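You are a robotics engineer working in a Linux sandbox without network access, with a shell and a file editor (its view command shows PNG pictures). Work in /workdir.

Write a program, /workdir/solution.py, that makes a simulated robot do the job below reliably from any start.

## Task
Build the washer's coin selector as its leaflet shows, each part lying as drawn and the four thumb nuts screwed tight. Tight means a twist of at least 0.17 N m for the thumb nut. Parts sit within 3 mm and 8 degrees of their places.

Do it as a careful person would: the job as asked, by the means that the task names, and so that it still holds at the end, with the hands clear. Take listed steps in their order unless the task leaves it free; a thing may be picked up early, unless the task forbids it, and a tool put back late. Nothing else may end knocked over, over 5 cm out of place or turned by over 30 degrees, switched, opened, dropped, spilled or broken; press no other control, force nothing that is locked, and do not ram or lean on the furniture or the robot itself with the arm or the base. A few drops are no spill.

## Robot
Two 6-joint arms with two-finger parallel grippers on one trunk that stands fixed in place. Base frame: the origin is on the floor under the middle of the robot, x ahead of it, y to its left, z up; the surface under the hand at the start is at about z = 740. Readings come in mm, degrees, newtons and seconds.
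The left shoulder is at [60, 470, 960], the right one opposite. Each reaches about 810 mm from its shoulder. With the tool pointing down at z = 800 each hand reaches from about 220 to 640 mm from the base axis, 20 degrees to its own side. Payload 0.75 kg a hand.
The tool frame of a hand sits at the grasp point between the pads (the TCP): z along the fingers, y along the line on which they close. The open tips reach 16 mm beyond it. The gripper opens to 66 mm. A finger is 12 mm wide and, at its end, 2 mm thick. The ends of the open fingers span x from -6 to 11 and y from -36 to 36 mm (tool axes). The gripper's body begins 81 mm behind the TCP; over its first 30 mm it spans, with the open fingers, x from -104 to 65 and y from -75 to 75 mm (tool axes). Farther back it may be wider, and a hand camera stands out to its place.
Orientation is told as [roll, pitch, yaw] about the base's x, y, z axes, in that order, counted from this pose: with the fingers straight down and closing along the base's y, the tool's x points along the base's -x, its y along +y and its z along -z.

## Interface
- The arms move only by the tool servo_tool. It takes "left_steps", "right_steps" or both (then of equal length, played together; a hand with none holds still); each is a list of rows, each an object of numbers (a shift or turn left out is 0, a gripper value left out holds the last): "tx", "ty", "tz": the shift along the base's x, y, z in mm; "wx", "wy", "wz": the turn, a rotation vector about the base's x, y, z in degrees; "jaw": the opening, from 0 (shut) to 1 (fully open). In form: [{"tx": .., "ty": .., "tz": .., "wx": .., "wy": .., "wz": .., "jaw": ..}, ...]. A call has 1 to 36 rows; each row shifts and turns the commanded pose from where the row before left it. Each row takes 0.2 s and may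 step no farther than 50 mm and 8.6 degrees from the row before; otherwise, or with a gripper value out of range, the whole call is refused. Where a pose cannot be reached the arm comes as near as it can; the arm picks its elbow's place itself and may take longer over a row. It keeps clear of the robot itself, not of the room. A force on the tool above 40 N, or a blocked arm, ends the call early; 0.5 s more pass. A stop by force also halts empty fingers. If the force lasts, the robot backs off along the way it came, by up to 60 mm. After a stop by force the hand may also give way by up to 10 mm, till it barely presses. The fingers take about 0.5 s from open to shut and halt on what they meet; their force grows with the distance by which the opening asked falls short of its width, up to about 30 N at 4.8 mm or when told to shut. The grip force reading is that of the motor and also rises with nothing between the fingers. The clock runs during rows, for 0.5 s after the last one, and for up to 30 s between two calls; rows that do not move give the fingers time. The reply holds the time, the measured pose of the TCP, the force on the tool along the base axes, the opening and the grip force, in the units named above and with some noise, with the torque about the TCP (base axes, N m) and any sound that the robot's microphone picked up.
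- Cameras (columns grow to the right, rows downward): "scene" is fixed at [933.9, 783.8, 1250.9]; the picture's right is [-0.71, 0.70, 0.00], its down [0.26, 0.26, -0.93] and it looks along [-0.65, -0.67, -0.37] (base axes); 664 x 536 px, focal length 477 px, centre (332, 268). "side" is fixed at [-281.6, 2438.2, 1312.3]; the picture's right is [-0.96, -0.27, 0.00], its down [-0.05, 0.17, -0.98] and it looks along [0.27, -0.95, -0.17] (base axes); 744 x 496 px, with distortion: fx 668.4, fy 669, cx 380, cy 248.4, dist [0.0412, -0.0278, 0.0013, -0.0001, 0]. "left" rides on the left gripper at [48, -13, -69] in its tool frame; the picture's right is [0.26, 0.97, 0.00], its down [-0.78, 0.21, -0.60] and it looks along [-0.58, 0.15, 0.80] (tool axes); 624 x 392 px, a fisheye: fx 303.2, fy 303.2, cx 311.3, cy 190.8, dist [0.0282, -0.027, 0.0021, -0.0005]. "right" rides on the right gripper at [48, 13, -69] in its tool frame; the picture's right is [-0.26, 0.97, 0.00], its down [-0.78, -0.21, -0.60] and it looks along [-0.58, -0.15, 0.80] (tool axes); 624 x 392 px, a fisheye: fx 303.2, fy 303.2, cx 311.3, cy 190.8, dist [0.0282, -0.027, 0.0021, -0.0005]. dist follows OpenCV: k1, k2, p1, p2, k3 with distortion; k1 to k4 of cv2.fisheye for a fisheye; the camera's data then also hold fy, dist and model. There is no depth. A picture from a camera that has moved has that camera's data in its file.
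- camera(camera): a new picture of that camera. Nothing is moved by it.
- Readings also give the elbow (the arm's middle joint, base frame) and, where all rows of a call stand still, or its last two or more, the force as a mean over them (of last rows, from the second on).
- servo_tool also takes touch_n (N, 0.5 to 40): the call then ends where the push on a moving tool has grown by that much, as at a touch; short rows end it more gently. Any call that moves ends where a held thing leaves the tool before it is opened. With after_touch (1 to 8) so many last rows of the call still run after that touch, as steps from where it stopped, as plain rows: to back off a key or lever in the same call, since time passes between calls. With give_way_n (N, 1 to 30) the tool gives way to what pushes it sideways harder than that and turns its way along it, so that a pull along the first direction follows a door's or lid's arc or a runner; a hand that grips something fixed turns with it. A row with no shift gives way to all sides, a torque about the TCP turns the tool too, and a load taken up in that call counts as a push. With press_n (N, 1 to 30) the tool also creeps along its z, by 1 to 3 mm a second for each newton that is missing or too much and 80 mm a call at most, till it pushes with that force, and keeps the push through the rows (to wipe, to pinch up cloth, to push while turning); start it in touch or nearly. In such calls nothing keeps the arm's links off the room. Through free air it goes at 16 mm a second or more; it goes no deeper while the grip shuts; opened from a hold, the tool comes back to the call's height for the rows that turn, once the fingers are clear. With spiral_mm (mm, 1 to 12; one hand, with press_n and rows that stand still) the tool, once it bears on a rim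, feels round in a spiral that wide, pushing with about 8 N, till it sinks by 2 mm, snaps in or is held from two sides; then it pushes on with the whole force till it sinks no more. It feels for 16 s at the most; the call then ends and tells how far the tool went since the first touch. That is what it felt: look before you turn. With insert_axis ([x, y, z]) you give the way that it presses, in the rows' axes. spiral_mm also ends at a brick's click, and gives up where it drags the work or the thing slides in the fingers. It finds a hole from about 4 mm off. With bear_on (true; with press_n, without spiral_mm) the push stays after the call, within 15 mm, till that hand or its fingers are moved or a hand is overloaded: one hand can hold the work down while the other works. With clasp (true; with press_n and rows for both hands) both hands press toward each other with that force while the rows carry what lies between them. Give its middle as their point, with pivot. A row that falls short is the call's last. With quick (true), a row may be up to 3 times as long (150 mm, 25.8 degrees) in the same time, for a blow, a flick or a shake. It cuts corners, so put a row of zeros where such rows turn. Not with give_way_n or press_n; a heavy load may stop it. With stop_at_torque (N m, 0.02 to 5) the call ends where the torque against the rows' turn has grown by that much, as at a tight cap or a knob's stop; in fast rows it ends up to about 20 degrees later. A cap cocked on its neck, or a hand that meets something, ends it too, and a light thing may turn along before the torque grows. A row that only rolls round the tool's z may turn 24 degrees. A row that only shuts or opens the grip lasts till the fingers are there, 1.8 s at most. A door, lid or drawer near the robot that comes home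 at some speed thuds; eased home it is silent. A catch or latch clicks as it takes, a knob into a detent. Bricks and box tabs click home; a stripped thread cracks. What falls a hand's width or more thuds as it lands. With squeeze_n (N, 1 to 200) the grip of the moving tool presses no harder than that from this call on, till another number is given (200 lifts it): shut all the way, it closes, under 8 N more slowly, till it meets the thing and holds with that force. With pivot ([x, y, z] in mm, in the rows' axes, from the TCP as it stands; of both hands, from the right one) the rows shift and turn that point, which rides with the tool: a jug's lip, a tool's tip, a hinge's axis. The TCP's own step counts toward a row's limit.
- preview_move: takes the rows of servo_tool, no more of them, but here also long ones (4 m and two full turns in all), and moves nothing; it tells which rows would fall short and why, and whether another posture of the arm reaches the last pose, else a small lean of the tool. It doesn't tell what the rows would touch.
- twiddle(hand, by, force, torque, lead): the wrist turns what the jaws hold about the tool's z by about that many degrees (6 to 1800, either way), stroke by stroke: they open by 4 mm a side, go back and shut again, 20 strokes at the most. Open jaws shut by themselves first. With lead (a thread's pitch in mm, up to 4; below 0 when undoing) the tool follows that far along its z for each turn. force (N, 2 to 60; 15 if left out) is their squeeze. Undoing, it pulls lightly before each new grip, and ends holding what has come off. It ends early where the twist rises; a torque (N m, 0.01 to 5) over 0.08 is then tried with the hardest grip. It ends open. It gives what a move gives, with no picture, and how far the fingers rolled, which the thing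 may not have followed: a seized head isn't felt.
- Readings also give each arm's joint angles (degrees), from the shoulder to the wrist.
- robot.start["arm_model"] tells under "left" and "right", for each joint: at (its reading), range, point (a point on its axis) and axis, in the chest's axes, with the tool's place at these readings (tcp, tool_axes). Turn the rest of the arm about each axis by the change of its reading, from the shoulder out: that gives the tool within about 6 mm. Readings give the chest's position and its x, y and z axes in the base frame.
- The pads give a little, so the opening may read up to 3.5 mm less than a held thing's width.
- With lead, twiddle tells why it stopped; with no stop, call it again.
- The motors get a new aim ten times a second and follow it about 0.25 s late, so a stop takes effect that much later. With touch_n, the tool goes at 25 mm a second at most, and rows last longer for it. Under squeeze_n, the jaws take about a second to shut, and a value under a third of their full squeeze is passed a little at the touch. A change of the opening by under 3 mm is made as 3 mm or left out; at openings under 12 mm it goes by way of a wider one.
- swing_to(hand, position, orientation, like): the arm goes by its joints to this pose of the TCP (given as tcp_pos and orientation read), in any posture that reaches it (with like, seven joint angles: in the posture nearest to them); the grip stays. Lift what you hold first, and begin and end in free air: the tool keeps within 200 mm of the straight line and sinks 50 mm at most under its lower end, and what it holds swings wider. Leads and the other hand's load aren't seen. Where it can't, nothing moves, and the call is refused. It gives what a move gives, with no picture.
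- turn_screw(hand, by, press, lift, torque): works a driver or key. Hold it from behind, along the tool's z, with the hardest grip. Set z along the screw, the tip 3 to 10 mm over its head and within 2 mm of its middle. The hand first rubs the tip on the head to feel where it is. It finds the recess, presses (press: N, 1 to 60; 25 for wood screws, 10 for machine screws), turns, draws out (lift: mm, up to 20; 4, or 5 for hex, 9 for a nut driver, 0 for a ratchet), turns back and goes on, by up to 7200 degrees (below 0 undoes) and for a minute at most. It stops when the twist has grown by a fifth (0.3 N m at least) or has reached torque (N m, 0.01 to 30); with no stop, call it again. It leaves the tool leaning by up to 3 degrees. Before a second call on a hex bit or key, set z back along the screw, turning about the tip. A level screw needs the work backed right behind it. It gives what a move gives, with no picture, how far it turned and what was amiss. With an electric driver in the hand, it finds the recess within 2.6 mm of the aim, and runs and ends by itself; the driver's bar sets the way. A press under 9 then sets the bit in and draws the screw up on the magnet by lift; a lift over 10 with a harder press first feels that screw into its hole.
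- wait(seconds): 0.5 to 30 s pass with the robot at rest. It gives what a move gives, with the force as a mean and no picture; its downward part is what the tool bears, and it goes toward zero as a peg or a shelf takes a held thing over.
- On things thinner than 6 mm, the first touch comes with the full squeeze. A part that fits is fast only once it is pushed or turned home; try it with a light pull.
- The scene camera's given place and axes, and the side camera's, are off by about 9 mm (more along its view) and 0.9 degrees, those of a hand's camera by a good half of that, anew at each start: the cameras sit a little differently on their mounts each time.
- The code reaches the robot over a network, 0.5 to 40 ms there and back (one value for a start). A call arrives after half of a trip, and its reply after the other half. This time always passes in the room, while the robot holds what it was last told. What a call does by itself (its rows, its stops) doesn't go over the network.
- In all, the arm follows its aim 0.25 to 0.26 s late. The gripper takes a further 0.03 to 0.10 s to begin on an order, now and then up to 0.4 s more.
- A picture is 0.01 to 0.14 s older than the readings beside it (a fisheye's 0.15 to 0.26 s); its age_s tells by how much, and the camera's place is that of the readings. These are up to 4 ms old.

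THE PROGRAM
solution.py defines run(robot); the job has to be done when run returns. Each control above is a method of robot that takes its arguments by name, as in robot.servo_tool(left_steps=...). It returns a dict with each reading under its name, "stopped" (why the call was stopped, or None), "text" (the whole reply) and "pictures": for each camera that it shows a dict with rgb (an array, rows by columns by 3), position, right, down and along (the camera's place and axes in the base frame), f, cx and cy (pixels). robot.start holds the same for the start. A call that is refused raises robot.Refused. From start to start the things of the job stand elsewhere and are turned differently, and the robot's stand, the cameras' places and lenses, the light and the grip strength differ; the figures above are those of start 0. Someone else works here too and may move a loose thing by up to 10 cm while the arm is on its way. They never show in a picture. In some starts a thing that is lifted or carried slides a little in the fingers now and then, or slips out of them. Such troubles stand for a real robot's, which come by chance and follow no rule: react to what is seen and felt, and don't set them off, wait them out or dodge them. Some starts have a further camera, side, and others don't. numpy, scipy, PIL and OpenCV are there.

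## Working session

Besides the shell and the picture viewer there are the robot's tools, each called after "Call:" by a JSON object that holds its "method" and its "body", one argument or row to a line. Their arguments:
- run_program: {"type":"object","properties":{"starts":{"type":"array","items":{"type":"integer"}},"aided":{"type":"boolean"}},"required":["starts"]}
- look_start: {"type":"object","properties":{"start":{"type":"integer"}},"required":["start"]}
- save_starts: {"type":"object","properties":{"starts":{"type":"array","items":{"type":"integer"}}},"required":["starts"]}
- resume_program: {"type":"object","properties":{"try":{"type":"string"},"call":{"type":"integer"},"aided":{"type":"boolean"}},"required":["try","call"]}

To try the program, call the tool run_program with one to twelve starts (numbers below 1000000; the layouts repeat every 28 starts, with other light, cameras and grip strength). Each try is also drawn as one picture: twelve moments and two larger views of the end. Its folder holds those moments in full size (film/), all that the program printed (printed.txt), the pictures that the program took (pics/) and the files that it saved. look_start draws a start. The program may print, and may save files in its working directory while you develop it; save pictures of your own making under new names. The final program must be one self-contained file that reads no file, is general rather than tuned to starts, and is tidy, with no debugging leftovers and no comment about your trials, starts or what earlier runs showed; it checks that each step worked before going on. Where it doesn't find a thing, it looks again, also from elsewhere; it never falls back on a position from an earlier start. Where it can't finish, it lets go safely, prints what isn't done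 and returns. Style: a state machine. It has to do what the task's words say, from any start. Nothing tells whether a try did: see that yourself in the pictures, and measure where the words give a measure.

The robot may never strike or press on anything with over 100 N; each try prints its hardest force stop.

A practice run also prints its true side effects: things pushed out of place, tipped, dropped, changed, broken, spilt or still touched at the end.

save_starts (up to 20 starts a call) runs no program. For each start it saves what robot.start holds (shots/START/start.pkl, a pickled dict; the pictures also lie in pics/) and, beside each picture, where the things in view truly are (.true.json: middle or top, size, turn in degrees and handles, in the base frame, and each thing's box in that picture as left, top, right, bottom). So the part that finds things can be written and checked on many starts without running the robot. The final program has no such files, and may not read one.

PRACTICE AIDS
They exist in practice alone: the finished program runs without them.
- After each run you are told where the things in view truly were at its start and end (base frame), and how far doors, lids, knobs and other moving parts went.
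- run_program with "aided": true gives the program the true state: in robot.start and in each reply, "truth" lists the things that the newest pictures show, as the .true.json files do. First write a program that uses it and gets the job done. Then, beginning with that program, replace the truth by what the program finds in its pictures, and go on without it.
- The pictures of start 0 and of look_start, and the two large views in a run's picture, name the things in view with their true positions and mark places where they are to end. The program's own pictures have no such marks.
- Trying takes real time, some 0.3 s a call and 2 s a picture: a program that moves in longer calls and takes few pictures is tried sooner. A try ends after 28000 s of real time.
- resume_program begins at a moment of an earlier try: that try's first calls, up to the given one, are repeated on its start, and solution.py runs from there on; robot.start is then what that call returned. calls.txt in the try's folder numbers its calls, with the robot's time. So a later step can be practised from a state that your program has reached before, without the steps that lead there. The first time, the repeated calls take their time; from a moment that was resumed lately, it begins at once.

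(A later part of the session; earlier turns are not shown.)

```bash
cd /workdir && cat src/a_geometry.py src/b_models.py
```

```text
"""Builds the washer's coin selector as its leaflet shows.

Lengths are in mm and angles in degrees. A pose is a 4 x 4 matrix.
"""
import copy
import os
import time
from collections import Counter
from functools import lru_cache

os.environ.setdefault("OPENBLAS_NUM_THREADS", "1")

import cv2
import numpy as np
from scipy.linalg import block_diag
from scipy.optimize import linear_sum_assignment
from scipy.spatial import ConvexHull, cKDTree
from scipy.spatial.transform import Rotation

# ------------------------------------------------------------------------------------------------ poses

EX, EY, EZ = np.eye(3)
TOOL_DOWN = np.diag([-1.0, 1.0, -1.0])


def unit(v):
    v = np.asarray(v, float)
    return v / np.maximum(np.linalg.norm(v, axis=-1, keepdims=True), 1e-9)


def spin(vector):
    """Rotation matrix of a rotation vector in degrees."""
    return cv2.Rodrigues(np.radians(np.asarray(vector, float)))[0]


def spin_vector(R):
    return Rotation.from_matrix(R).as_rotvec(degrees=True)


def angle(a, b):
    return float(np.degrees(np.arccos(np.clip(unit(a) @ unit(b), -1, 1))))


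def heading(v):
    return float(np.degrees(np.arctan2(v[1], v[0])))


def wrap(degrees):
    return (degrees + 180) % 360 - 180


def pose(R=np.eye(3), t=(0, 0, 0)):
    T = np.eye(4)
    T[:3, :3], T[:3, 3] = R, t
    return T


def inverse(T):
    return pose(T[:3, :3].T, -T[:3, :3].T @ T[:3, 3])


def carry(T, points):
    return np.asarray(points, float) @ T[:3, :3].T + T[:3, 3]


def shifted(T, offset):
    return pose(T[:3, :3], T[:3, 3] + offset)


def turned(T, vector, about):
    R = spin(vector)
    return pose(R @ T[:3, :3], R @ (T[:3, 3] - about) + about)


def nudged(T, step):
    """T after a step of three turns about its own origin and three shifts."""
    return pose(spin(step[:3]) @ T[:3, :3], T[:3, 3] + step[3:])


def step_between(A, B):
    """The step with which nudged() takes A to B."""
    return np.r_[spin_vector(B[:3, :3] @ A[:3, :3].T), B[:3, 3] - A[:3, 3]]


def lever(offset):
    """The matrix that turns a step of a body about one point into the same step about the point `offset` away."""
    A = np.eye(6)
    A[3:, :3] = np.radians(np.cross(np.eye(3), offset)).T
    return A


def aligning(a, b):
    """The smallest rotation that takes direction a to direction b."""
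    axis = np.cross(a, b)
    if np.linalg.norm(axis) < 1e-6:
        axis = np.cross(a, EY if abs(a[1]) < 0.9 else EX)
    return spin(unit(axis) * angle(a, b))


def stiffness(turn_sd, shift_sd, axes=np.eye(3)):
    """Weights of a pose prior whose standard deviations are given along the columns of axes."""
    W = np.zeros((6, 6))
    W[:3, :3] = axes.T / np.broadcast_to(turn_sd, 3)[:, None]
    W[3:, 3:] = axes.T / np.broadcast_to(shift_sd, 3)[:, None]
    return W


# ------------------------------------------------------------------------------------------------ shapes

class Solid:
    """A convex body, kept as its corners and its bounding planes."""

    def __init__(self, corners):
        self.corners = np.asarray(corners, float)
        self.planes = np.unique(ConvexHull(self.corners).equations.round(4), axis=0)
        self.middle = (self.corners.min(0) + self.corners.max(0)) / 2
        self.reach = np.linalg.norm(self.corners - self.middle, axis=1).max()

    def distance(self, points):
        """Distance from the surface, negative inside; too small beside corners."""
        return (points @ self.planes[:, :3].T + self.planes[:, 3]).max(-1)

    def hides(self, eye, points, margin):
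        start = self.planes[:, :3] @ eye + self.planes[:, 3] - margin
        slope = (points - eye) @ self.planes[:, :3].T
        cut = -start / np.where(np.abs(slope) < 1e-9, 1e-9, slope)
        enter = np.where(slope < 0, cut, 0).max(1)
        leave = np.where(slope >= 0, cut, 1).min(1)
        return np.maximum(enter, 0) < np.minimum(leave, 1)


def edge_samples(a, b, n1, n2, radius, spacing):
    """Rows of (corner point, tangent, the two faces' normals, rounding radius, side) along a straight edge."""
    a, b = np.asarray(a, float), np.asarray(b, float)
    count = max(1, int(np.linalg.norm(b - a) / spacing))
    share = (np.arange(count) + 0.75) / (count + 0.5)
    rest = np.r_[unit(b - a), n1, n2, radius, 0]
    return np.c_[a + share[:, None] * (b - a), np.tile(rest, (count, 1))]


def ring_samples(u, v, r, z, up, outward, radius, spacing):
    count = max(12, int(2 * np.pi * r / spacing))
    a = np.arange(count) * 2 * np.pi / count
    out = np.c_[np.cos(a), np.sin(a), 0 * a]
    return np.c_[out * r + [u, v, z], np.cross(EZ, out), np.tile(EZ * up, (count, 1)), out * outward,
                 np.full(count, radius), np.zeros(count)]


class Prism(Solid):
    """An upright prism over a convex outline that runs anticlockwise."""

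    def __init__(self, outline, z0, z1, radius=0.3, spacing=2.0):
        foot, top = (np.c_[outline, np.full(len(outline), z)] for z in (z0, z1))
        super().__init__(np.r_[foot, top])
        out = unit(np.cross(np.roll(foot, -1, 0) - foot, EZ))
        rows = []
        for i in range(len(outline)):
            rows += [edge_samples(top[i - 1], top[i], EZ, out[i - 1], radius, spacing),
                     edge_samples(foot[i - 1], foot[i], -EZ, out[i - 1], radius, spacing),
                     edge_samples(foot[i], top[i], out[i - 1], out[i], radius, spacing)]
        self.edges = np.vstack(rows)


class Cylinder(Solid):
    def __init__(self, u, v, r, z0, z1, radius=0.3, spacing=2.0):
        a = np.arange(16) * np.pi / 8
        ring = np.c_[u + r * np.cos(a), v + r * np.sin(a), 0 * a]
        super().__init__(np.r_[ring + z0 * EZ, ring + z1 * EZ])
        flank = edge_samples([u, v, z0], [u, v, z1], 0 * EZ, 0 * EZ, r, spacing)
        side = np.eye(14)[13]
        self.edges = np.vstack([ring_samples(u, v, r, z1, 1, 1, radius, spacing),
                                ring_samples(u, v, r, z0, -1, 1, radius, spacing), flank + side, flank - side])


def rectangle(u, v, width, depth):
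    return np.array([[-1, -1], [1, -1], [1, 1], [-1, 1]]) * [width / 2, depth / 2] + [u, v]


def widened(outline, by):
    along = unit(np.roll(outline, -1, 0) - outline)
    out = along[:, ::-1] * [1, -1]
    before = np.roll(out, 1, 0)
    return outline + by * (out + before) / (1 + (out * before).sum(1, keepdims=True))


def block(u, v, width, depth, z0, z1, **style):
    return Prism(rectangle(u, v, width, depth), z0, z1, **style)


def bore(u, v, diameter, z0, z1):
    """The two rims of a through hole."""
    return np.r_[ring_samples(u, v, diameter / 2, z1, 1, -1, 0.2, 1.3),
                 ring_samples(u, v, diameter / 2, z0, -1, -1, 0.2, 1.3)]


def painted(outline, z, spacing=2.5):
    """The border of a flat mark on a top face."""
    ring = np.c_[outline, np.full(len(outline), z)]
    return np.vstack([edge_samples(a, b, EZ, EZ, 0, spacing) for a, b in zip(ring, np.roll(ring, -1, 0))])


class Shape:
    """A rigid thing made of convex solids, with the edges by which it is found in pictures. Of a polished one only
    the top face shows, since its sides mirror the ground."""

    def __init__(self, solids, marks=(), plain=(), is_polished=False):
        self.solids, self.is_polished = list(solids) + list(plain), is_polished
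        rows = []
        for solid in solids:
            E = solid.edges
            probes = [E[:, :3] + 0.3 * (E[:, 6:9] - E[:, 9:12]), E[:, :3] + 0.3 * (E[:, 9:12] - E[:, 6:9])]
            buried = np.zeros(len(E), bool)
            for other in self.solids:
                if other is not solid:
                    buried |= (other.distance(probes[1]) < 0) | (other.distance(E[:, :3]) < -0.1)
            rows.append(E[~buried])
        self.edges = np.vstack(rows + list(marks) + [np.zeros((0, 14))])
        self.corners = np.vstack([solid.corners for solid in self.solids] or [self.edges[:, :3]])
        self.reach = np.linalg.norm(self.corners, axis=1).max()

    def distance(self, points):
        return np.min([solid.distance(points) for solid in self.solids], axis=0)

    def hides(self, eye, points, margin=0.0):
        hidden = np.zeros(len(points), bool)
        way = unit(points - eye)
        for solid in self.solids:
            offset = solid.middle - eye
            near = offset @ offset - (way @ offset) ** 2 < (solid.reach + margin + 0.1) ** 2
            near &= ~hidden
            if near.any():
                hidden[near] = solid.hides(eye, points[near], margin)
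        return hidden

    def outline(self, eye):
        """For an eye in the shape's frame: each edge sample's seen point, its outward direction where it is a
        silhouette (else zero), and whether the shape itself leaves it visible."""
        E = self.edges
        corner, tangent, n1, n2, radius, side = E[:, :3], E[:, 3:6], E[:, 6:9], E[:, 9:12], E[:, 12:13], E[:, 13]
        to_eye = unit(eye - corner)
        sees1, sees2 = (n1 * to_eye).sum(1) > 0, (n2 * to_eye).sum(1) > 0
        across = unit(np.cross(tangent, to_eye))
        across *= np.where(side != 0, side, np.sign((across * (n1 + n2)).sum(1)))[:, None]
        silhouette = (sees1 != sees2) | (side != 0)
        centre = corner - radius * (n1 + n2) / np.maximum(1 + (n1 * n2).sum(1, keepdims=True), 0.2)
        points = centre + radius * np.where(silhouette[:, None], across, unit(n1 + n2))
        probe = np.where((side != 0)[:, None], points + 0.1 * across, corner + 0.1 * (n1 + n2))
        visible = sees1 | sees2 | (side != 0)
        visible[visible] = ~self.hides(eye, probe[visible])
        return points, across * silhouette[:, None], visible




# ------------------------------------------------------------------------------------------------ the kit

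TABLE, MAT, PLATE_TOP = 740.0, 751.0, 761.0
STUDS = [(-83, 53), (83, 53), (-83, -53), (83, -53)]
STUD_TOP, COVER_TOP, PIN_TOP, POCKET_TOP = 37.0, 20.0, 11.0, 4.0
WEDGE = np.array([(-13, -12), (13, -12), (0, 12)], float)


def seat(u, v, w, turn=0.0):
    """A pose on the plate, whose frame has u to the right, v away from the robot and w up from its top face."""
    return pose(spin(turn * EZ), (u, v, w))


class Grip:
    """A way to hold a part: the fingers close along `across` on the point `middle`, `width` apart."""

    def __init__(self, middle, across, width, cost=0.0):
        self.middle, self.across, self.width, self.cost = np.array(middle, float), unit(across), width, cost


class Kind:
    """A sort of part. Its frame lies in the middle of its box, with z up as it sits in the selector.

    `twins` are the turns that leave it looking the same; a round part may also be turned freely about z. `lookalikes`
    are the poses in which it looks nearly the same.
    `catch` is how far over its seat it meets the pins or walls that take it, and it slides down on them until it is
    `short_of_seat` over it."""

    def __init__(self, name, tint, shape, seats, catch, grips, twins=(), is_round=False, holes=(), short_of_seat=0.0):
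        self.name, self.tint, self.shape, self.seats, self.catch = name, tint, shape, seats, catch
        self.grips, self.is_round, self.holes, self.short_of_seat = grips, is_round, holes, short_of_seat
        self.twins = [np.eye(4)] + [pose(spin(turn)) for turn in twins]
        self.lookalikes = [np.eye(4)]
        self.half_height = -shape.corners[:, 2].min()


def drilled(solids, holes, diameter=5.7, z0=-7.0, z1=7.0):
    return Shape(solids, [bore(u, v, diameter, z0, z1) for u, v in holes])


def round_grips(diameter, length):
    return [Grip((0, 0, 0), EX, diameter), Grip((0, 0, 0), EZ, length, 0.5)]


def bar_grips(across, width, offsets, height=0.0):
    return [Grip((offset, 0, height), across, width, abs(offset) / 12) for offset in offsets]


# A tint is a range of hue, saturation and value.
RED, ORANGE = [(-15, 16), (0.25, 1), (0.1, 1)], [(12, 46), (0.5, 1), (0.15, 1)]
BRASS, YELLOW = [(22, 68), (0.5, 1), (0.1, 1)], [(40, 70), (0.3, 1), (0.2, 1)]
GREEN, BLUE = [(90, 165), (0.22, 1), (0.08, 1)], [(185, 235), (0.25, 1), (0.1, 1)]
WHITE, STEEL, DARK = [(-90, 270), (0, 0.38), (0.45, 1)], [(-90, 110), (0, 0.62), (0.15, 1)], [(-90, 115), (0, 0.55), (0, 0.6)]
FLIP, HALF_TURNS = [180 * EX], [180 * EZ, 180 * EX, 180 * EY]
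ROLLER = Kind("roller", WHITE, drilled([Cylinder(0, 0, 9, -7, 7, 0.6)], [(0, 0)]), [seat(34, 30, 7)], PIN_TOP,
              round_grips(18, 14), FLIP, True, [(0, 0)])
SHORT_RAMP = Kind("short ramp", ORANGE, drilled([block(0, 0, 48, 12, -7, 7, radius=0.4)], [(-15, 0), (15, 0)]),
                  [seat(38, -12, 7, 18)], PIN_TOP,
                  bar_grips(EY, 12, (0, -12, 12)) + bar_grips(EZ, 14, [0]) + [Grip((0, 0, 0), EX, 48, 0.7)], HALF_TURNS,
                  holes=[(-15, 0), (15, 0)])
LONG_RAMP = Kind("long ramp", BRASS, drilled([block(0, 0, 68, 12, -7, 7, radius=0.2)], [(-24, 0), (24, 0)]),
                 [seat(-33, 28, 7, -14)], PIN_TOP, bar_grips(EY, 12, (0, -12, 12, -22, 22)) + bar_grips(EZ, 14, [0]), HALF_TURNS,
                 holes=[(-24, 0), (24, 0)])
ANVIL = Kind("anvil", STEEL, Shape([block(0, 0, 14, 22, -7, 7, radius=0.5, spacing=1.3)], is_polished=True), [seat(82, 12, 7)],
             POCKET_TOP, [Grip((0, 0, 0), EX, 14), Grip((0, 0, 0), EY, 22, 0.3), Grip((0, 0, 0), EZ, 14)], HALF_TURNS)
MAGNET = Kind("magnet", DARK, Shape([Cylinder(0, 0, 8, -7, 7, 1.0)]), [seat(6, 53, 7)], POCKET_TOP,
              round_grips(16, 14), FLIP, True)
PARTING_WEDGE = Kind("wedge", RED, Shape([Prism(WEDGE, -7, 7, 0.2)]), [seat(0, -47, 7)], POCKET_TOP,
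                     [Grip((0, 0, 0), EY, 24), Grip((0, -3, 0), EZ, 14)]
                     + [Grip((2.95 * side, -6.55, 0), (-24 * side, 13, 0), 22.9, 0.3) for side in (1, -1)], [180 * EY])
PARTING_WEDGE.lookalikes = [turned(np.eye(4), turn * EZ, -4 * EY) for turn in (0, 120, -120)]
SWITCH = Kind("switch", DARK, drilled([block(0, -1.5, 30, 16, -7, 7, radius=0.4), block(-8, 8, 6, 3, -3, 3)],
                                        [(-9, -1.5), (9, -1.5)]), [seat(46, -44.5, 7)], PIN_TOP,
              [Grip((0, -1.5, 0), EX, 30), Grip((5, -1.5, 0), EY, 16, 0.3), Grip((0, -1.5, 0), EZ, 14)],
              holes=[(-9, -1.5), (9, -1.5)])
LEVER = Kind("lever", GREEN, drilled([Cylinder(21, 0, 8, -7, 7, 0.4), block(-2, 0, 44, 8, -7, 7, radius=0.4),
                                        block(-26, 0, 6, 20, -7, 7, radius=1.0)], [(21, 0)]),
             [seat(-87, -8, 7)], PIN_TOP,
             bar_grips(EY, 8, (3, -8)) + [Grip((0, 0, 0), EX, 58, 14.0), Grip((0, 0, 0), EZ, 14)], FLIP, holes=[(21, 0)])
CRADLE = Kind("cradle", BLUE, drilled([Cylinder(-10, -4.5, 8, -7, 7, 0.4), block(4, -4.5, 28, 8, -7, 7, radius=0.4),
                                         block(-10, 4, 8, 17, -7, 7, radius=0.4)], [(-10, -4.5)]),
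              [seat(-23, -13.5, 7)], PIN_TOP,
              [Grip((8, -4.5, 0), EY, 8), Grip((0, -4.5, 0), EX, 36, 0.7), Grip((-10, 0, 0), EY, 25, 0.7),
               Grip((-6, -4.5, 0), EZ, 14)], holes=[(-10, -4.5)])
SPACER = Kind("spacer", YELLOW, drilled([Cylinder(0, 0, 7, -8, 8, 0.6)], [(0, 0)], 6.8, -8.0, 8.0),
              [seat(u, v, 8) for u, v in STUDS], STUD_TOP, round_grips(14, 16), FLIP, True, [(0, 0)])
NUT = Kind("nut", BRASS,
           drilled([Cylinder(0, 0, 12.55, -2.4, 6.5, 1.2), Cylinder(0, 0, 6.5, -6.5, -2.4)], [(0, 0)], 5.5, -6.5, 6.5),
           [seat(u, v, COVER_TOP + 6.5) for u, v in STUDS], STUD_TOP - COVER_TOP,
           [Grip((0, 0, 2), EX, 25), Grip((0, 0, 0), EZ, 13, 0.5)], (), True, [(0, 0)], 6.0)
COVER = Kind("cover", DARK,
             Shape([block(0, 0, 50, 12, -7, 11, radius=0.8)],
                   [painted(rectangle(0, 0, 194, 134), -7.2, 7.0)]
                   + [ring_samples(u, v, 3.75, -7.2, 1, -1, 0, 2.0) for u, v in STUDS]),
             [seat(0, 0, 27)], STUD_TOP - 16, bar_grips(EY, 12, (0, -12, 12), 4) + [Grip((0, 0, 4), EX, 50, 0.3)], [180 * EZ], holes=STUDS)
COVER.half_height = 11.0
LEAFLET_STEPS = [[ROLLER, SHORT_RAMP, LONG_RAMP], [ANVIL, MAGNET, PARTING_WEDGE], [SWITCH, LEVER, CRADLE],
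                 [SPACER], [COVER], [NUT]]
KINDS = [kind for step in LEAFLET_STEPS for kind in step]


def pocket(inner, outer):
    """The rims and feet of a pocket's wall."""
    rows = []
    for outline, sign in ((inner, -1), (outer, 1)):
        ring = np.c_[outline, np.zeros(len(outline))]
        for a, b in zip(ring, np.roll(ring, -1, 0)):
            n = sign * unit(np.cross(b - a, EZ))
            rows += [edge_samples(a + POCKET_TOP * EZ, b + POCKET_TOP * EZ, EZ, n, 0, 2.7),
                     edge_samples(a, b, n, n, 0, 2.7)]
    return np.vstack(rows)


def base_plate():
    """The plate's shape, and the solids on it that the fingers have to keep clear of."""
    fine = dict(radius=0.05, spacing=2.3)
    solids = [Cylinder(u, v, 3, 14.8, STUD_TOP - 2, 1.7, 2.7) for u, v in STUDS]
    solids += [Cylinder(u, v, 2.9, 0, 15.8, **fine) for u, v in STUDS]
    for kind in (ROLLER, SHORT_RAMP, LONG_RAMP, SWITCH, LEVER, CRADLE):
        solids += [Cylinder(*carry(kind.seats[0], [u, v, 0])[:2], 2.5, 0, 9.9, **fine) for u, v in kind.holes]
    solids += [block(u, v + side * 6.3, 5.8, 2.2, 0, 4, **fine) for u, v in ((-11, -18), (-90, -8)) for side in (1, -1)]
    solids += [block(-47.4 + side * 15, 63.4, 3, 6.8, 0, 7.8, **fine) for side in (1, -1)]
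    around = np.arange(20) * np.pi / 10
    pockets = [rectangle(82, 12, 14, 22), 8 * np.c_[np.cos(around), np.sin(around)] + (6, 53), WEDGE + (0, -47)]
    marks = [pocket(widened(outline, 0.55), widened(outline, 2.65)) for outline in pockets]
    marks += [painted(rectangle(*label), 0, 2.7) for label in ((-47.4, 62.2, 26.6, 8.3), (-45, -61, 30, 8), (45, -61, 30, 8))]
    slab = block(0, 0, 193.6, 133.9, -10.3, -0.15, radius=3.3, spacing=5.3)
    return Shape(solids + [slab], marks), solids + [slab], Shape([], plain=[Prism(widened(p, 2.65), 0, POCKET_TOP) for p in pockets])


PLATE, PLATE_SOLIDS, POCKETS = base_plate()
PLATE_SOLIDS += POCKETS.solids
PLATE_BLOCK = Shape([], plain=[block(0, 0, 194, 134, -10, 2)] + PLATE_SOLIDS[:4])

# The bench is told in the frame of the mat's top face, with u to the right and v away from the robot.
MAT_HALF = np.array([450.0, 170.0])
MAT_GREEN = Shape([], [painted(rectangle(0, 0, 890, 330), 0, 6.0)])
MAT_SLAB = Shape([], plain=[block(0, 0, 898, 338, -11, -2.5)])
BATTENS = Shape([block(-275, 90 + side * 35, 150, 10, 0, 14) for side in (1, -1)])
BASKET = Shape([block(428, 295, 304, 200, -11, 80, spacing=6.0)], plain=[block(428, 320, 304, 150, -11, 130)])
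LEAFLET = Shape([], [painted(rectangle(0, 160, 420, 320), 0, 8.0)], plain=[block(0, 160, 420, 330, -20, -0.5)])
LEAFLET_SLOPE = 60.0

# ------------------------------------------------------------------------------------------------ the gripper

FULL_OPENING = 66.0
CLEAR_HEIGHT = 820.0
# Behind the fingers, in the tool's frame: their rail, the wrist, the hand camera, and the bracket opposite it.
BODY_SOLIDS = [Solid([(x, side * y, z) for x, y in ((-26, 74), (12, 74), (-36, 25), (27, 25)) for side in (1, -1) for z in (-78, -103)])]
BODY_SOLIDS += [Solid([(x, y, z) for x, z in profile for y in (-half, half)]) for half, profile in (
    (28, ((-42, -103), (27, -103), (27, -190), (-42, -190))),
    (26, ((66, -76), (50, -63), (20, -92), (20, -102), (54, -92))),
    (24, ((-98, -92), (-109, -118), (-70, -138), (-30, -130), (-30, -108))))]
GRIPPER_BODY = Shape([], plain=BODY_SOLIDS)
GRIPPER_SKIN = np.vstack([(solid.corners[:, None] + solid.corners)[np.triu_indices(len(solid.corners))] / 2 for solid in BODY_SOLIDS])
GRIPPER_CORNERS = np.r_[GRIPPER_BODY.corners, [(x, y, 16) for x in (-2, 9) for y in (-35, 35)]]
FINGER_NEAR_EDGE = np.array([(8.41, 1.88, 16), (19.64, 25.79, -40)])
FINGER_FAR_EDGE = np.array([(-1.31, 0.03, 16), (-26.33, 6.79, -55)])
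FINGER_TIP_EDGE = np.array([(-1.2, 0.02, 15.65), (8.3, 0.14, 15.92)])


def on_finger(points, side, opening):
    return (np.array(points, float) + [0, opening / 2, 0]) * [1, side, 1]


@lru_cache(maxsize=None)
def fingers(opening):
    """Both fingers in the tool's frame, each as a blade and the thick root behind it."""
    blade = [*FINGER_NEAR_EDGE, *FINGER_FAR_EDGE, (8.4, 0, 16), (-1.3, 2, 16), (19.6, 5, -40), (-26, 22, -55)]
    root = [(x, y, z) for y in (6, 26) for x, z in ((20, -38), (26, -48), (26, -58), (10, -85), (-38, -85), (-26, -55))]
    return Shape([], plain=[Solid(on_finger(part, side, opening)) for side in (1, -1) for part in (blade, root)])


def finger_edges(opening):
    """The straight edges of the fingers that a hand camera sees against the room."""
    marks = []
    for side in (1, -1):
        for (a, b), spacing in ((FINGER_NEAR_EDGE, 2.4), (FINGER_FAR_EDGE, 2.8), (FINGER_TIP_EDGE, 1.2)):
            marks.append(edge_samples(*on_finger([a + 0.05 * (b - a), a + 0.85 * (b - a)], side, opening), EX, EX, 0, spacing))
    return Shape([], marks)
```

```bash
cd /workdir && cat src/c_vision.py src/d_arm.py
```

```text
# ------------------------------------------------------------------------------------------------ pictures

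class Picture:
    """A picture of a hand camera. `camera` is its pose; `blockers` lists (shape, pose, margin) that may hide things."""

    BINS = 8

    def __init__(self, data, camera, blockers=()):
        self.data, self.rgb = data, data["rgb"]
        self.camera, self.blockers = camera, list(blockers)
        self.focal = np.array([data["f"], data.get("fy", data["f"])])
        self.centre = np.array([data["cx"], data["cy"]])
        self.dist = np.asarray(data["dist"], float)[:4]
        self.size = np.array(self.rgb.shape[1::-1])
        self.smooth = cv2.GaussianBlur(self.rgb.astype(np.float32), (0, 0), 0.7)
        steps = np.linalg.norm(self.smooth[2::3, ::3] - self.smooth[:-2:3, ::3], axis=2) / 2
        self.faint = max(2.0, 2.5 * float(np.percentile(steps[steps > 0], 35)))
        self._responses = None

    @property
    def eye(self):
        return self.camera[:3, 3]

    def placed(self, camera, blockers):
        """The same picture with another pose of its camera and other blockers."""
        other = copy.copy(self)
        other.camera, other.blockers = camera, list(blockers)
        return other

    def _stretch(self, theta):
        t, k = theta * theta, self.dist
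        return 1 + t * (k[0] + t * (k[1] + t * (k[2] + t * k[3])))

    def project(self, points):
        c = (points - self.eye) @ self.camera[:3, :3]
        r = np.maximum(np.hypot(c[..., 0], c[..., 1]), 1e-9)
        theta = np.minimum(np.arctan2(r, c[..., 2]), 1.5)
        return self.centre + self.focal * c[..., :2] * (theta * self._stretch(theta) / r)[..., None]

    def rays(self, pixels):
        xy = (np.asarray(pixels, float) - self.centre) / self.focal
        r = np.maximum(np.linalg.norm(xy, axis=-1, keepdims=True), 1e-9)
        theta = r
        for _ in range(6):
            theta = r / self._stretch(theta)
        return np.concatenate([xy * np.sin(theta) / r, np.cos(theta)], -1) @ self.camera[:3, :3].T

    def onto(self, pixels, z):
        """Where the pixels' rays meet the level plane at height z."""
        way = self.rays(pixels)
        return self.eye + way * (z - self.eye[2]) / np.minimum(way[..., 2:], -0.02)

    def inside(self, pixels, border=4):
        lit = np.linalg.norm(pixels - self.centre, axis=-1) < 0.52 * self.size[0] - border
        return lit & (pixels >= border).all(-1) & (pixels < self.size - 1 - border).all(-1)

    def shows(self, points, pixels=None):
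        seen = self.inside(self.project(points) if pixels is None else pixels)
        for shape, T, margin in self.blockers:
            if seen.any():
                back = inverse(T)
                seen[seen] = ~shape.hides(carry(back, self.eye), carry(back, points[seen]), margin)
        return seen

    def colours(self, pixels):
        if not np.size(pixels):
            return np.zeros((0, 3))
        grid = np.asarray(pixels, np.float32).reshape(-1, np.shape(pixels)[-2], 2)
        found = cv2.remap(self.smooth, grid, None, cv2.INTER_LINEAR, borderMode=cv2.BORDER_REPLICATE)
        return found.reshape(np.shape(pixels)[:-1] + (3,))

    def responses(self):
        """For each of BINS directions, how clearly an edge runs across that direction within a pixel or so."""
        if self._responses is None:
            image = cv2.GaussianBlur(self.smooth, (0, 0), 0.7)
            gx, gy = (cv2.Sobel(image, cv2.CV_32F, dx, 1 - dx, scale=0.125) for dx in (1, 0))
            xx, yy, xy = (gx * gx).sum(2), (gy * gy).sum(2), (gx * gy).sum(2)
            power = np.sqrt((xx - yy) ** 2 + 4 * xy ** 2) + 1e-6
            strength = power / (power + self.faint ** 2)
            crest = strength * np.sqrt(power / cv2.dilate(power, np.ones((5, 5))))
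            maps = []
            for k in range(self.BINS):
                double = 2 * np.pi * k / self.BINS
                along = np.maximum(((xx - yy) * np.cos(double) + 2 * xy * np.sin(double)) / power, 0)
                maps.append(cv2.dilate(np.uint8(255 * crest * along * along), np.ones((3, 3))))
            self._responses = np.array(maps)
        return self._responses

    def trace(self, shape, T):
        """The visible edge samples of a shape: points, pixels, normals (outward on silhouettes), silhouette flags."""
        points, outward, visible = shape.outline(carry(inverse(T), self.eye))
        if shape.is_polished:
            visible &= np.maximum(shape.edges[:, 6:9] @ T[2, :3], shape.edges[:, 9:12] @ T[2, :3]) > 0.6
        points = carry(T, points[visible])
        pixels = self.project(points)
        seen = self.shows(points, pixels)
        points, pixels, outward = points[seen], pixels[seen], outward[visible][seen] @ T[:3, :3].T
        along = self.project(points + 0.2 * shape.edges[visible, 3:6][seen] @ T[:3, :3].T) - pixels
        normals = unit(along[:, ::-1] * [-1, 1])
        flip = ((self.project(points + 0.2 * outward) - pixels) * normals).sum(1) < 0
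        normals[flip] *= -1
        return points, pixels, normals, outward.any(1)

    def nearest_edges(self, pixels, normals, span):
        """Along each normal, the offset of the likeliest edge within span pixels, and how clear it is (0 to 1)."""
        s = np.arange(-span - 1, span + 1.01, 0.5)
        grid = pixels[:, None] + s[None, :, None] * normals[:, None]
        side = normals[:, None, ::-1] * [-1.2, 1.2]
        before, middle, after = (self.colours(grid + k * side) for k in (-1, 0, 1))
        profile = (before + middle + after) / 3
        slope = np.linalg.norm(profile[:, 2:] - profile[:, :-2], axis=2)
        lengthwise = np.linalg.norm(after - before, axis=2)[:, 2:-2] / 2.4
        peak, s = slope[:, 1:-1], s[2:-2]
        clear = peak ** 2 / (peak ** 2 + self.faint ** 2 + 4 * lengthwise ** 2)
        clear *= (peak >= slope[:, :-2]) & (peak > slope[:, 2:])
        worth = clear * np.sqrt(peak / (peak.max(1, keepdims=True) + 1e-6)) * np.exp(-2 * (s / span) ** 2)
        i, j = np.arange(len(pixels)), worth.argmax(1)
        a, b, c = slope[i, j], slope[i, j + 1], slope[i, j + 2]
        return s[j] + np.clip(0.25 * (a - c) / np.minimum(a - 2 * b + c, -1e-6), -0.3, 0.3), clear[i, j]

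    def best_shift(self, shape, T, span):
        """Slides the shape's edges over the picture by up to span pixels. Returns the best score and pose."""
        _, pixels, normals, _ = self.trace(shape, T)
        if len(pixels) < 12:
            return 0.0, T
        every = max(1, len(pixels) // 90)
        bins = np.round(np.arctan2(normals[:, 1], normals[:, 0]) * self.BINS / np.pi).astype(int) % self.BINS
        steps = np.arange(-span, span + 1, 1 if span <= 8 else 2)
        u, v = (np.clip(pixels[::every, k, None].round().astype(int) + steps, 0, self.size[k] - 1) for k in (0, 1))
        scores = self.responses()[bins[::every, None, None], v[:, :, None], u[:, None, :]].mean(0) / 255
        row, column = np.unravel_index(scores.argmax(), scores.shape)
        middle = pixels.mean(0)
        old, new = self.rays([middle, middle + [steps[column], steps[row]]])
        return float(scores[row, column]), shifted(T, (new - old) * np.linalg.norm(T[:3, 3] - self.eye))


class Fit:
    """A fitted pose with its covariance. `score` is the share of its edges that the pictures confirm, and `weakest`
    is that share among the edges of the least confirmed direction."""

    def __init__(self, T, score=0.0, weakest=0.0, count=0, covariance=np.eye(6) * 1e4):
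        self.T, self.score, self.weakest, self.count, self.covariance = T, score, weakest, count, covariance


SWELLING = 0.2
DIRECTIONS = np.array([np.cos(np.arange(6) * np.pi / 6), np.sin(np.arange(6) * np.pi / 6)])


def fit_pose(shape, pictures, T, weights, spans=(6, 4, 3, 2), expected=None):
    """Draws the shape's edges onto those of the pictures, held by a prior of the given weights about `expected`.

    Blur and glare let a thing look a little larger or smaller than it is; that swelling is a seventh unknown."""
    expected = T if expected is None else expected
    prior = block_diag(weights.T @ weights, SWELLING ** -2)
    result = Fit(T)
    for span in spans:
        seen = []
        for picture in pictures:
            points, pixels, normals, silhouette = picture.trace(shape, T)
            if len(points) >= 6:
                offsets, clear = picture.nearest_edges(pixels, normals, span)
                slopes = np.stack([((picture.project(points + 0.05 * e) - pixels) * normals).sum(1) / 0.05
                                   for e in np.eye(3)], 1)
                J = np.c_[np.radians(np.cross(points - T[:3, 3], slopes)), slopes, silhouette * np.linalg.norm(slopes, axis=1)]
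                seen.append((J, offsets, clear, np.where(silhouette | shape.is_polished, 1.0, 0.5), normals))
        if not seen:
            return Fit(T)
        J, offsets, clear, worth, normals = (np.concatenate(column) for column in zip(*seen))
        noise = 0.4 * np.sqrt(max(1.0, len(J) / 40))
        off_prior, step = np.r_[step_between(expected, T), 0], np.zeros(7)
        for scale in (span / 2, span / 3, span / 4):
            w = worth * clear / (1 + ((offsets - J @ step) / max(scale, 0.6)) ** 2) / noise ** 2
            information = J.T @ (J * w[:, None]) + prior
            step = np.linalg.solve(information, J.T @ (w * offsets) - prior @ off_prior)
        T, step[6] = nudged(T, step[:6]), np.clip(step[6], -2 * SWELLING, 2 * SWELLING)
        agree = clear * np.exp(-0.5 * ((offsets - J @ step) / 0.9) ** 2)
        shares = worth[:, None] * (normals @ DIRECTIONS) ** 6
        result = Fit(T, float(agree @ worth / worth.sum()), float((agree @ shares / (shares.sum(0) + 0.5)).min()), len(J),
                     np.linalg.inv(information)[:6, :6])
    return result




# ------------------------------------------------------------------------------------------------ the arms

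UPPER_ARM, FOREARM, HAND = 305.94, 300.0, 199.7
HAND_TO_TOOL = np.array([[0, 0, 1], [0, 1, 0], [-1, 0, 0]], float)


def hinge(axis, radians):
    c, s = np.cos(radians), np.sin(radians)
    i, j = (axis + 1) % 3, (axis + 2) % 3
    R = np.zeros(np.shape(radians) + (3, 3))
    R[..., axis, axis], R[..., i, i], R[..., j, j], R[..., j, i], R[..., i, j] = 1, c, c, s, -s
    return R


def forward(shoulder, joints):
    """The tool's pose and the step that it makes per degree of each joint.

    The joints are: the arm's heading, the upper arm's dip below level, the elbow's bend, and the wrist's roll,
    pitch and second roll."""
    R, point, axes, points = np.eye(3), np.array(shoulder, float), [], []
    for axis, turn, length in zip((2, 1, 1, 0, 1, 0), np.radians(joints), (0, UPPER_ARM, FOREARM, 0, HAND, 0)):
        axes.append(R[:, axis])
        points.append(point)
        R = R @ hinge(axis, turn)
        point = point + length * R[:, 0]
    axes = np.array(axes)
    return pose(R @ HAND_TO_TOOL, point), np.c_[axes, np.radians(np.cross(axes, point - np.array(points)))].T


def backward(shoulder, T):
    """The joints for one pose or a stack of poses. Out of reach, the elbow's bend is zero."""
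    wrist = T[..., :3, 3] - HAND * T[..., :3, 2] - shoulder
    x, y, z = np.moveaxis(wrist, -1, 0)
    bend = np.arccos(np.clip((x * x + y * y + z * z - UPPER_ARM ** 2 - FOREARM ** 2) / (2 * UPPER_ARM * FOREARM), -1, 1))
    dip = -np.arctan2(z, np.hypot(x, y)) - np.arctan2(FOREARM * np.sin(bend), UPPER_ARM + FOREARM * np.cos(bend))
    swing = np.arctan2(y, x)
    N = hinge(1, -dip - bend) @ hinge(2, -swing) @ T[..., :3, :3] @ HAND_TO_TOOL.T
    return np.degrees(np.stack([swing, dip, bend, np.arctan2(N[..., 1, 0], -N[..., 2, 0]),
                                np.arccos(np.clip(N[..., 0, 0], -1, 1)), np.arctan2(N[..., 0, 1], N[..., 0, 2])], -1))


def reading_pose(reply, side):
    turn = Rotation.from_euler("xyz", reply[side + "_orientation"], degrees=True).as_matrix()
    return pose(turn @ TOOL_DOWN, reply[side + "_tcp_pos"])


def camera_pose(data):
    return pose(Rotation.from_matrix(np.array([data["right"], data["down"], data["along"]]).T).as_matrix(), data["position"])


def usual_lead(joints, ways):
    """By how much the command leads joints that last ran the given ways (1, -1, or 0 for neither)."""
    reach = (UPPER_ARM * np.cos(np.radians(joints[1])) + FOREARM * np.cos(np.radians(joints[1] + joints[2]))) / 540
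    return np.array([0, -1.15 * reach, -0.38, 0, 0, 0]) + ways * np.array([0.15, 0.83 * reach, 0.2, 0.12, 0.12, 0.12])


class Slipped(Exception):
    """The part has left the fingers."""


class Hindered(Exception):
    """A move that should have been free was stopped."""


class HandPicture(Picture):
    """A picture together with the posture in which the arm took it. `others` are its blockers beside the fingers."""

    def __init__(self, arm, data, joints, opening, others=()):
        super().__init__(data, None)
        self.arm, self.joints, self.opening = arm, joints, opening
        self.locate(others)

    def locate(self, others=()):
        """Places the picture by the arm's latest calibration, and returns it."""
        self.tool = self.arm.pose_at(self.joints)
        self.camera, self.blockers = self.tool @ self.arm.mount, [(fingers(round(self.opening)), self.tool, 1.0), *others]
        return self


class Arm:
    """One arm with its gripper and camera. Poses are those of the true fingers, as far as they are calibrated.

    The joints sag, and stick until their command leads them far enough. So the command is kept track of, and exact
    moves end with each joint running the same way every time, which makes its lead repeat."""

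    ROWS = 36
    SETTLING_TIME = 0.5
    ROW_KEYS = ("wx", "wy", "wz", "tx", "ty", "tz")
    DEAD_BAND = np.array([0.3, 1.8, 1.1, 0.2, 0.6, 0.2])
    NEWTON_METRES_PER_DEGREE = 2.7

    def __init__(self, robot, side):
        self.robot, self.side = robot, side
        self.sign = 1 if side == "left" else -1
        self.shoulder = np.array([60.0, 470.0 * self.sign, 960.0])
        self.offsets, self.flange = np.zeros(6), np.eye(4)
        self.given_mount = inverse(reading_pose(robot.start, side)) @ camera_pose(robot.start["pictures"][side])
        self.mount = self.given_mount
        self.command, self.ways = None, np.zeros(6)
        self.trim, self.trimmed_at = None, np.zeros(6)
        self.load = None
        self.take_in(robot.start)

    def take_in(self, reply):
        self.reply = reply
        self.joints = backward(self.shoulder, reading_pose(reply, self.side))
        self.opening = float(reply[self.side + "_grip_width"])
        if self.load and self.opening < self.load.grip.width - 5:
            self.command = None
            raise Slipped

    def call(self, control, **arguments):
        try:
            self.take_in(control(**arguments))
        except self.robot.Refused as refusal:
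            raise Hindered(str(refusal)) from None

    def pose_at(self, joints):
        return forward(self.shoulder, joints + self.offsets)[0] @ self.flange

    def joints_for(self, T):
        return backward(self.shoulder, T @ inverse(self.flange)) - self.offsets

    @property
    def tool(self):
        return self.pose_at(self.joints)

    def miss(self, T):
        """How far the fingertips are from their place, with an error in height counting less."""
        step = lever(18 * self.tool[:3, 2]) @ step_between(self.tool, T)
        return float(np.linalg.norm(step * [0.2, 0.2, 0.4, 1, 1, 0.35]))

    def look(self, blockers=()):
        time.sleep(self.SETTLING_TIME)
        data = self.robot.camera(camera=self.side)["pictures"][self.side]
        self.joints = backward(self.shoulder, camera_pose(data) @ inverse(self.given_mount))
        return HandPicture(self, data, self.joints, self.opening, blockers)

    def swing(self, aim):
        """Sets the command to these joint values, which must be near the present ones."""
        T, self.command = forward(self.shoulder, aim)[0], None
        angles = Rotation.from_matrix(T[:3, :3] @ TOOL_DOWN).as_euler("xyz", degrees=True)
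        self.call(self.robot.swing_to, hand=self.side, position=T[:3, 3].tolist(), orientation=angles.tolist(),
                  like=list(self.reply[self.side + "_joint angles"]))
        self.command = T

    def relax(self):
        """Sets the command to where it just holds the arm up."""
        self.ways = np.zeros(6)
        self.swing(self.joints + usual_lead(self.joints, self.ways))

    def rows_through(self, aims, step_mm=49.0):
        """The rows that take the command through these joint values."""
        if self.command is None:
            self.relax()
        rows, last = [], self.command
        for aim in aims:
            T = forward(self.shoulder, aim)[0]
            step = step_between(last, T)
            only_rolls = np.linalg.norm(np.r_[np.cross(step[:3], T[:3, 2]), step[3:]]) < 0.01
            count = int(max(np.linalg.norm(step[:3]) / (23.5 if only_rolls else 8.5), np.linalg.norm(step[3:]) / step_mm)) + 1
            rows += [dict(zip(self.ROW_KEYS, (step / count).tolist())) for _ in range(count)]
            last = T
        return rows

    def play(self, rows, **options):
        """Plays rows, in as many calls as they need. Returns why they were stopped, or None."""
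        command, self.command = self.command, None
        for first in range(0, len(rows), self.ROWS):
            self.call(self.robot.servo_tool, **{self.side + "_steps": rows[first:first + self.ROWS]}, **options)
            if self.reply["stopped"]:
                return self.reply["stopped"]
        if command is not None and "press_n" not in options:
            for row in rows:
                command = nudged(command, np.array([row.get(key, 0.0) for key in self.ROW_KEYS]))
            self.command = command
        return None

    def line(self, T, step_mm=15.0, start=None):
        """The joint path of a straight move to T."""
        start = self.tool if start is None else start
        step = step_between(start, T)
        count = int(max(np.linalg.norm(step[:3]) / 8, np.linalg.norm(step[3:]) / step_mm)) + 1
        return [self.joints_for(nudged(start, step * (k + 1) / count)) for k in range(count)]

    def aloft(self, T):
        """T, raised if need be until the gripper and its load pass over all that lies on the mat."""
        points = np.r_[GRIPPER_CORNERS, self.load.corners] if self.load else GRIPPER_CORNERS
        return shifted(T, EZ * max(0.0, CLEAR_HEIGHT - carry(T, points)[:, 2].min()))

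    def route(self, stops):
        """The joint path that rises, goes by the joints from stop to stop, and comes straight down on the last."""
        start, end = self.tool, stops[-1]
        stops = [self.aloft(T) for T in (start, *stops)]
        path = self.line(stops[0], 20.0) if stops[0][2, 3] > start[2, 3] + 1 else []
        for A, B in zip(stops, stops[1:]):
            a, b = self.joints_for(A), self.joints_for(B)
            span = np.abs(b - a)
            count = int(max(span[:3].max() / 4.2, span[3:].max() / 7.5, np.linalg.norm(B[:3, 3] - A[:3, 3]) / 40)) + 1
            path += [self.joints_for(self.aloft(self.pose_at(a + (b - a) * (k + 1) / count))) for k in range(count)]
        return path + (self.line(end, 15.0, stops[-1]) if stops[-1][2, 3] > end[2, 3] + 1 else [])

    def rows_along(self, path):
        """The rows that make the joints follow a path."""
        aims, last, ways = [], self.joints, self.ways
        for joints in path:
            moves = np.abs(joints - last) > 0.05
            ways, last = np.where(moves, np.sign(joints - last), ways), np.where(moves, joints, last)
            aims.append(joints + usual_lead(joints, ways))
        rows, self.ways = self.rows_through(aims), ways
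        return rows

    def follow(self, path, opening=None, at_end=False):
        """Moves through free air along a joint path, and changes the opening on the way or at the end."""
        rows = self.rows_along(path) + [{}]
        if opening is not None:
            rows[-at_end]["jaw"] = opening / FULL_OPENING
        if self.play(rows):
            raise Hindered(self.reply["stopped"])

    def screw(self, start, centre, turns, torque):
        """From the tool's pose `start`, goes through these clockwise turns about the upright through centre.

        Returns the turn reached; it ends early where that takes the torque."""
        path = [self.joints_for(turned(start, -EZ * turn, centre)) for turn in turns]
        self.play(self.rows_along(path), stop_at_torque=torque)
        return (heading(start[:, 1]) - heading(self.tool[:, 1]) + 20) % 360 - 20

    @property
    def twist(self):
        """The torque with which the fingers turn something clockwise about the upright, by the wrist's last motor."""
        axis = reading_pose(self.reply, self.side)[:3, 2]
        return float(axis @ self.reply[self.side + "_wrist_torque"] / axis[2])

    def travel(self, *stops, opening=None):
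        if np.abs(self.joints_for(stops[-1]) - self.trimmed_at).max() > 12:
            self.trim = None
        self.follow(self.route(stops), opening)

    def rise(self, mm):
        self.follow(self.line(shifted(self.tool, mm * EZ), 8.0))

    def come_down(self, T, blockers=()):
        """Comes down on T from a little above and takes a picture there. The miss trims the next command."""
        goal = self.joints_for(T)
        fall = goal - self.joints_for(shifted(T, 5 * EZ))
        self.ways = np.where(np.abs(fall) > 0.05, np.sign(fall), 1)
        trim, gain = (np.zeros(6), 0.9) if self.trim is None else (self.trim, 0.6)
        aim = goal + usual_lead(goal, self.ways) + trim
        self.swing(aim - self.ways * (np.maximum(np.abs(fall), 0.25) + self.DEAD_BAND))
        self.swing(aim)
        picture = self.look(blockers)
        self.trim, self.trimmed_at = np.clip(trim + gain * (goal - self.joints), -0.9, 0.9), goal
        note("  down", (lever(18 * T[:3, 2]) @ step_between(T, self.tool)), "trim", self.trim)  #D
        return picture

    def dip(self, T):
        """Goes on down to T after come_down, just as exactly."""
        goal = self.joints_for(T)
        self.swing(goal + usual_lead(goal, self.ways) + self.trim)

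    def lower(self, T, push):
        """Goes on down to T slowly after come_down, and then pushes for a moment with so many newtons."""
        goal = self.joints_for(T)
        aim = goal + (usual_lead(goal, self.ways) + self.trim) * [0, 1, 1, 1, 1, 1]
        torques = -push * np.degrees(forward(self.shoulder, goal)[1][5]) / 1000
        pushing = aim + torques / self.NEWTON_METRES_PER_DEGREE
        self.play(self.rows_through([aim, pushing, pushing, aim], 2.5))

    def feel_for_hole(self):
        down = reading_pose(self.reply, self.side)[:3, :3] @ self.tool[:3, :3].T @ -EZ
        self.play([{}] * 3, press_n=5, spiral_mm=2.5, insert_axis=down.tolist())

    def set_opening(self, opening, **options):
        return self.play([{"jaw": float(np.clip(opening / FULL_OPENING, 0, 1))}], **options)

    def shut(self, squeeze=200.0):
        """Shuts the fingers until they press."""
        for _ in range(3):
            self.set_opening(0, squeeze_n=squeeze)
            if self.reply[self.side + "_finger_force"] > min(0.6 * squeeze, 12):
                break
```

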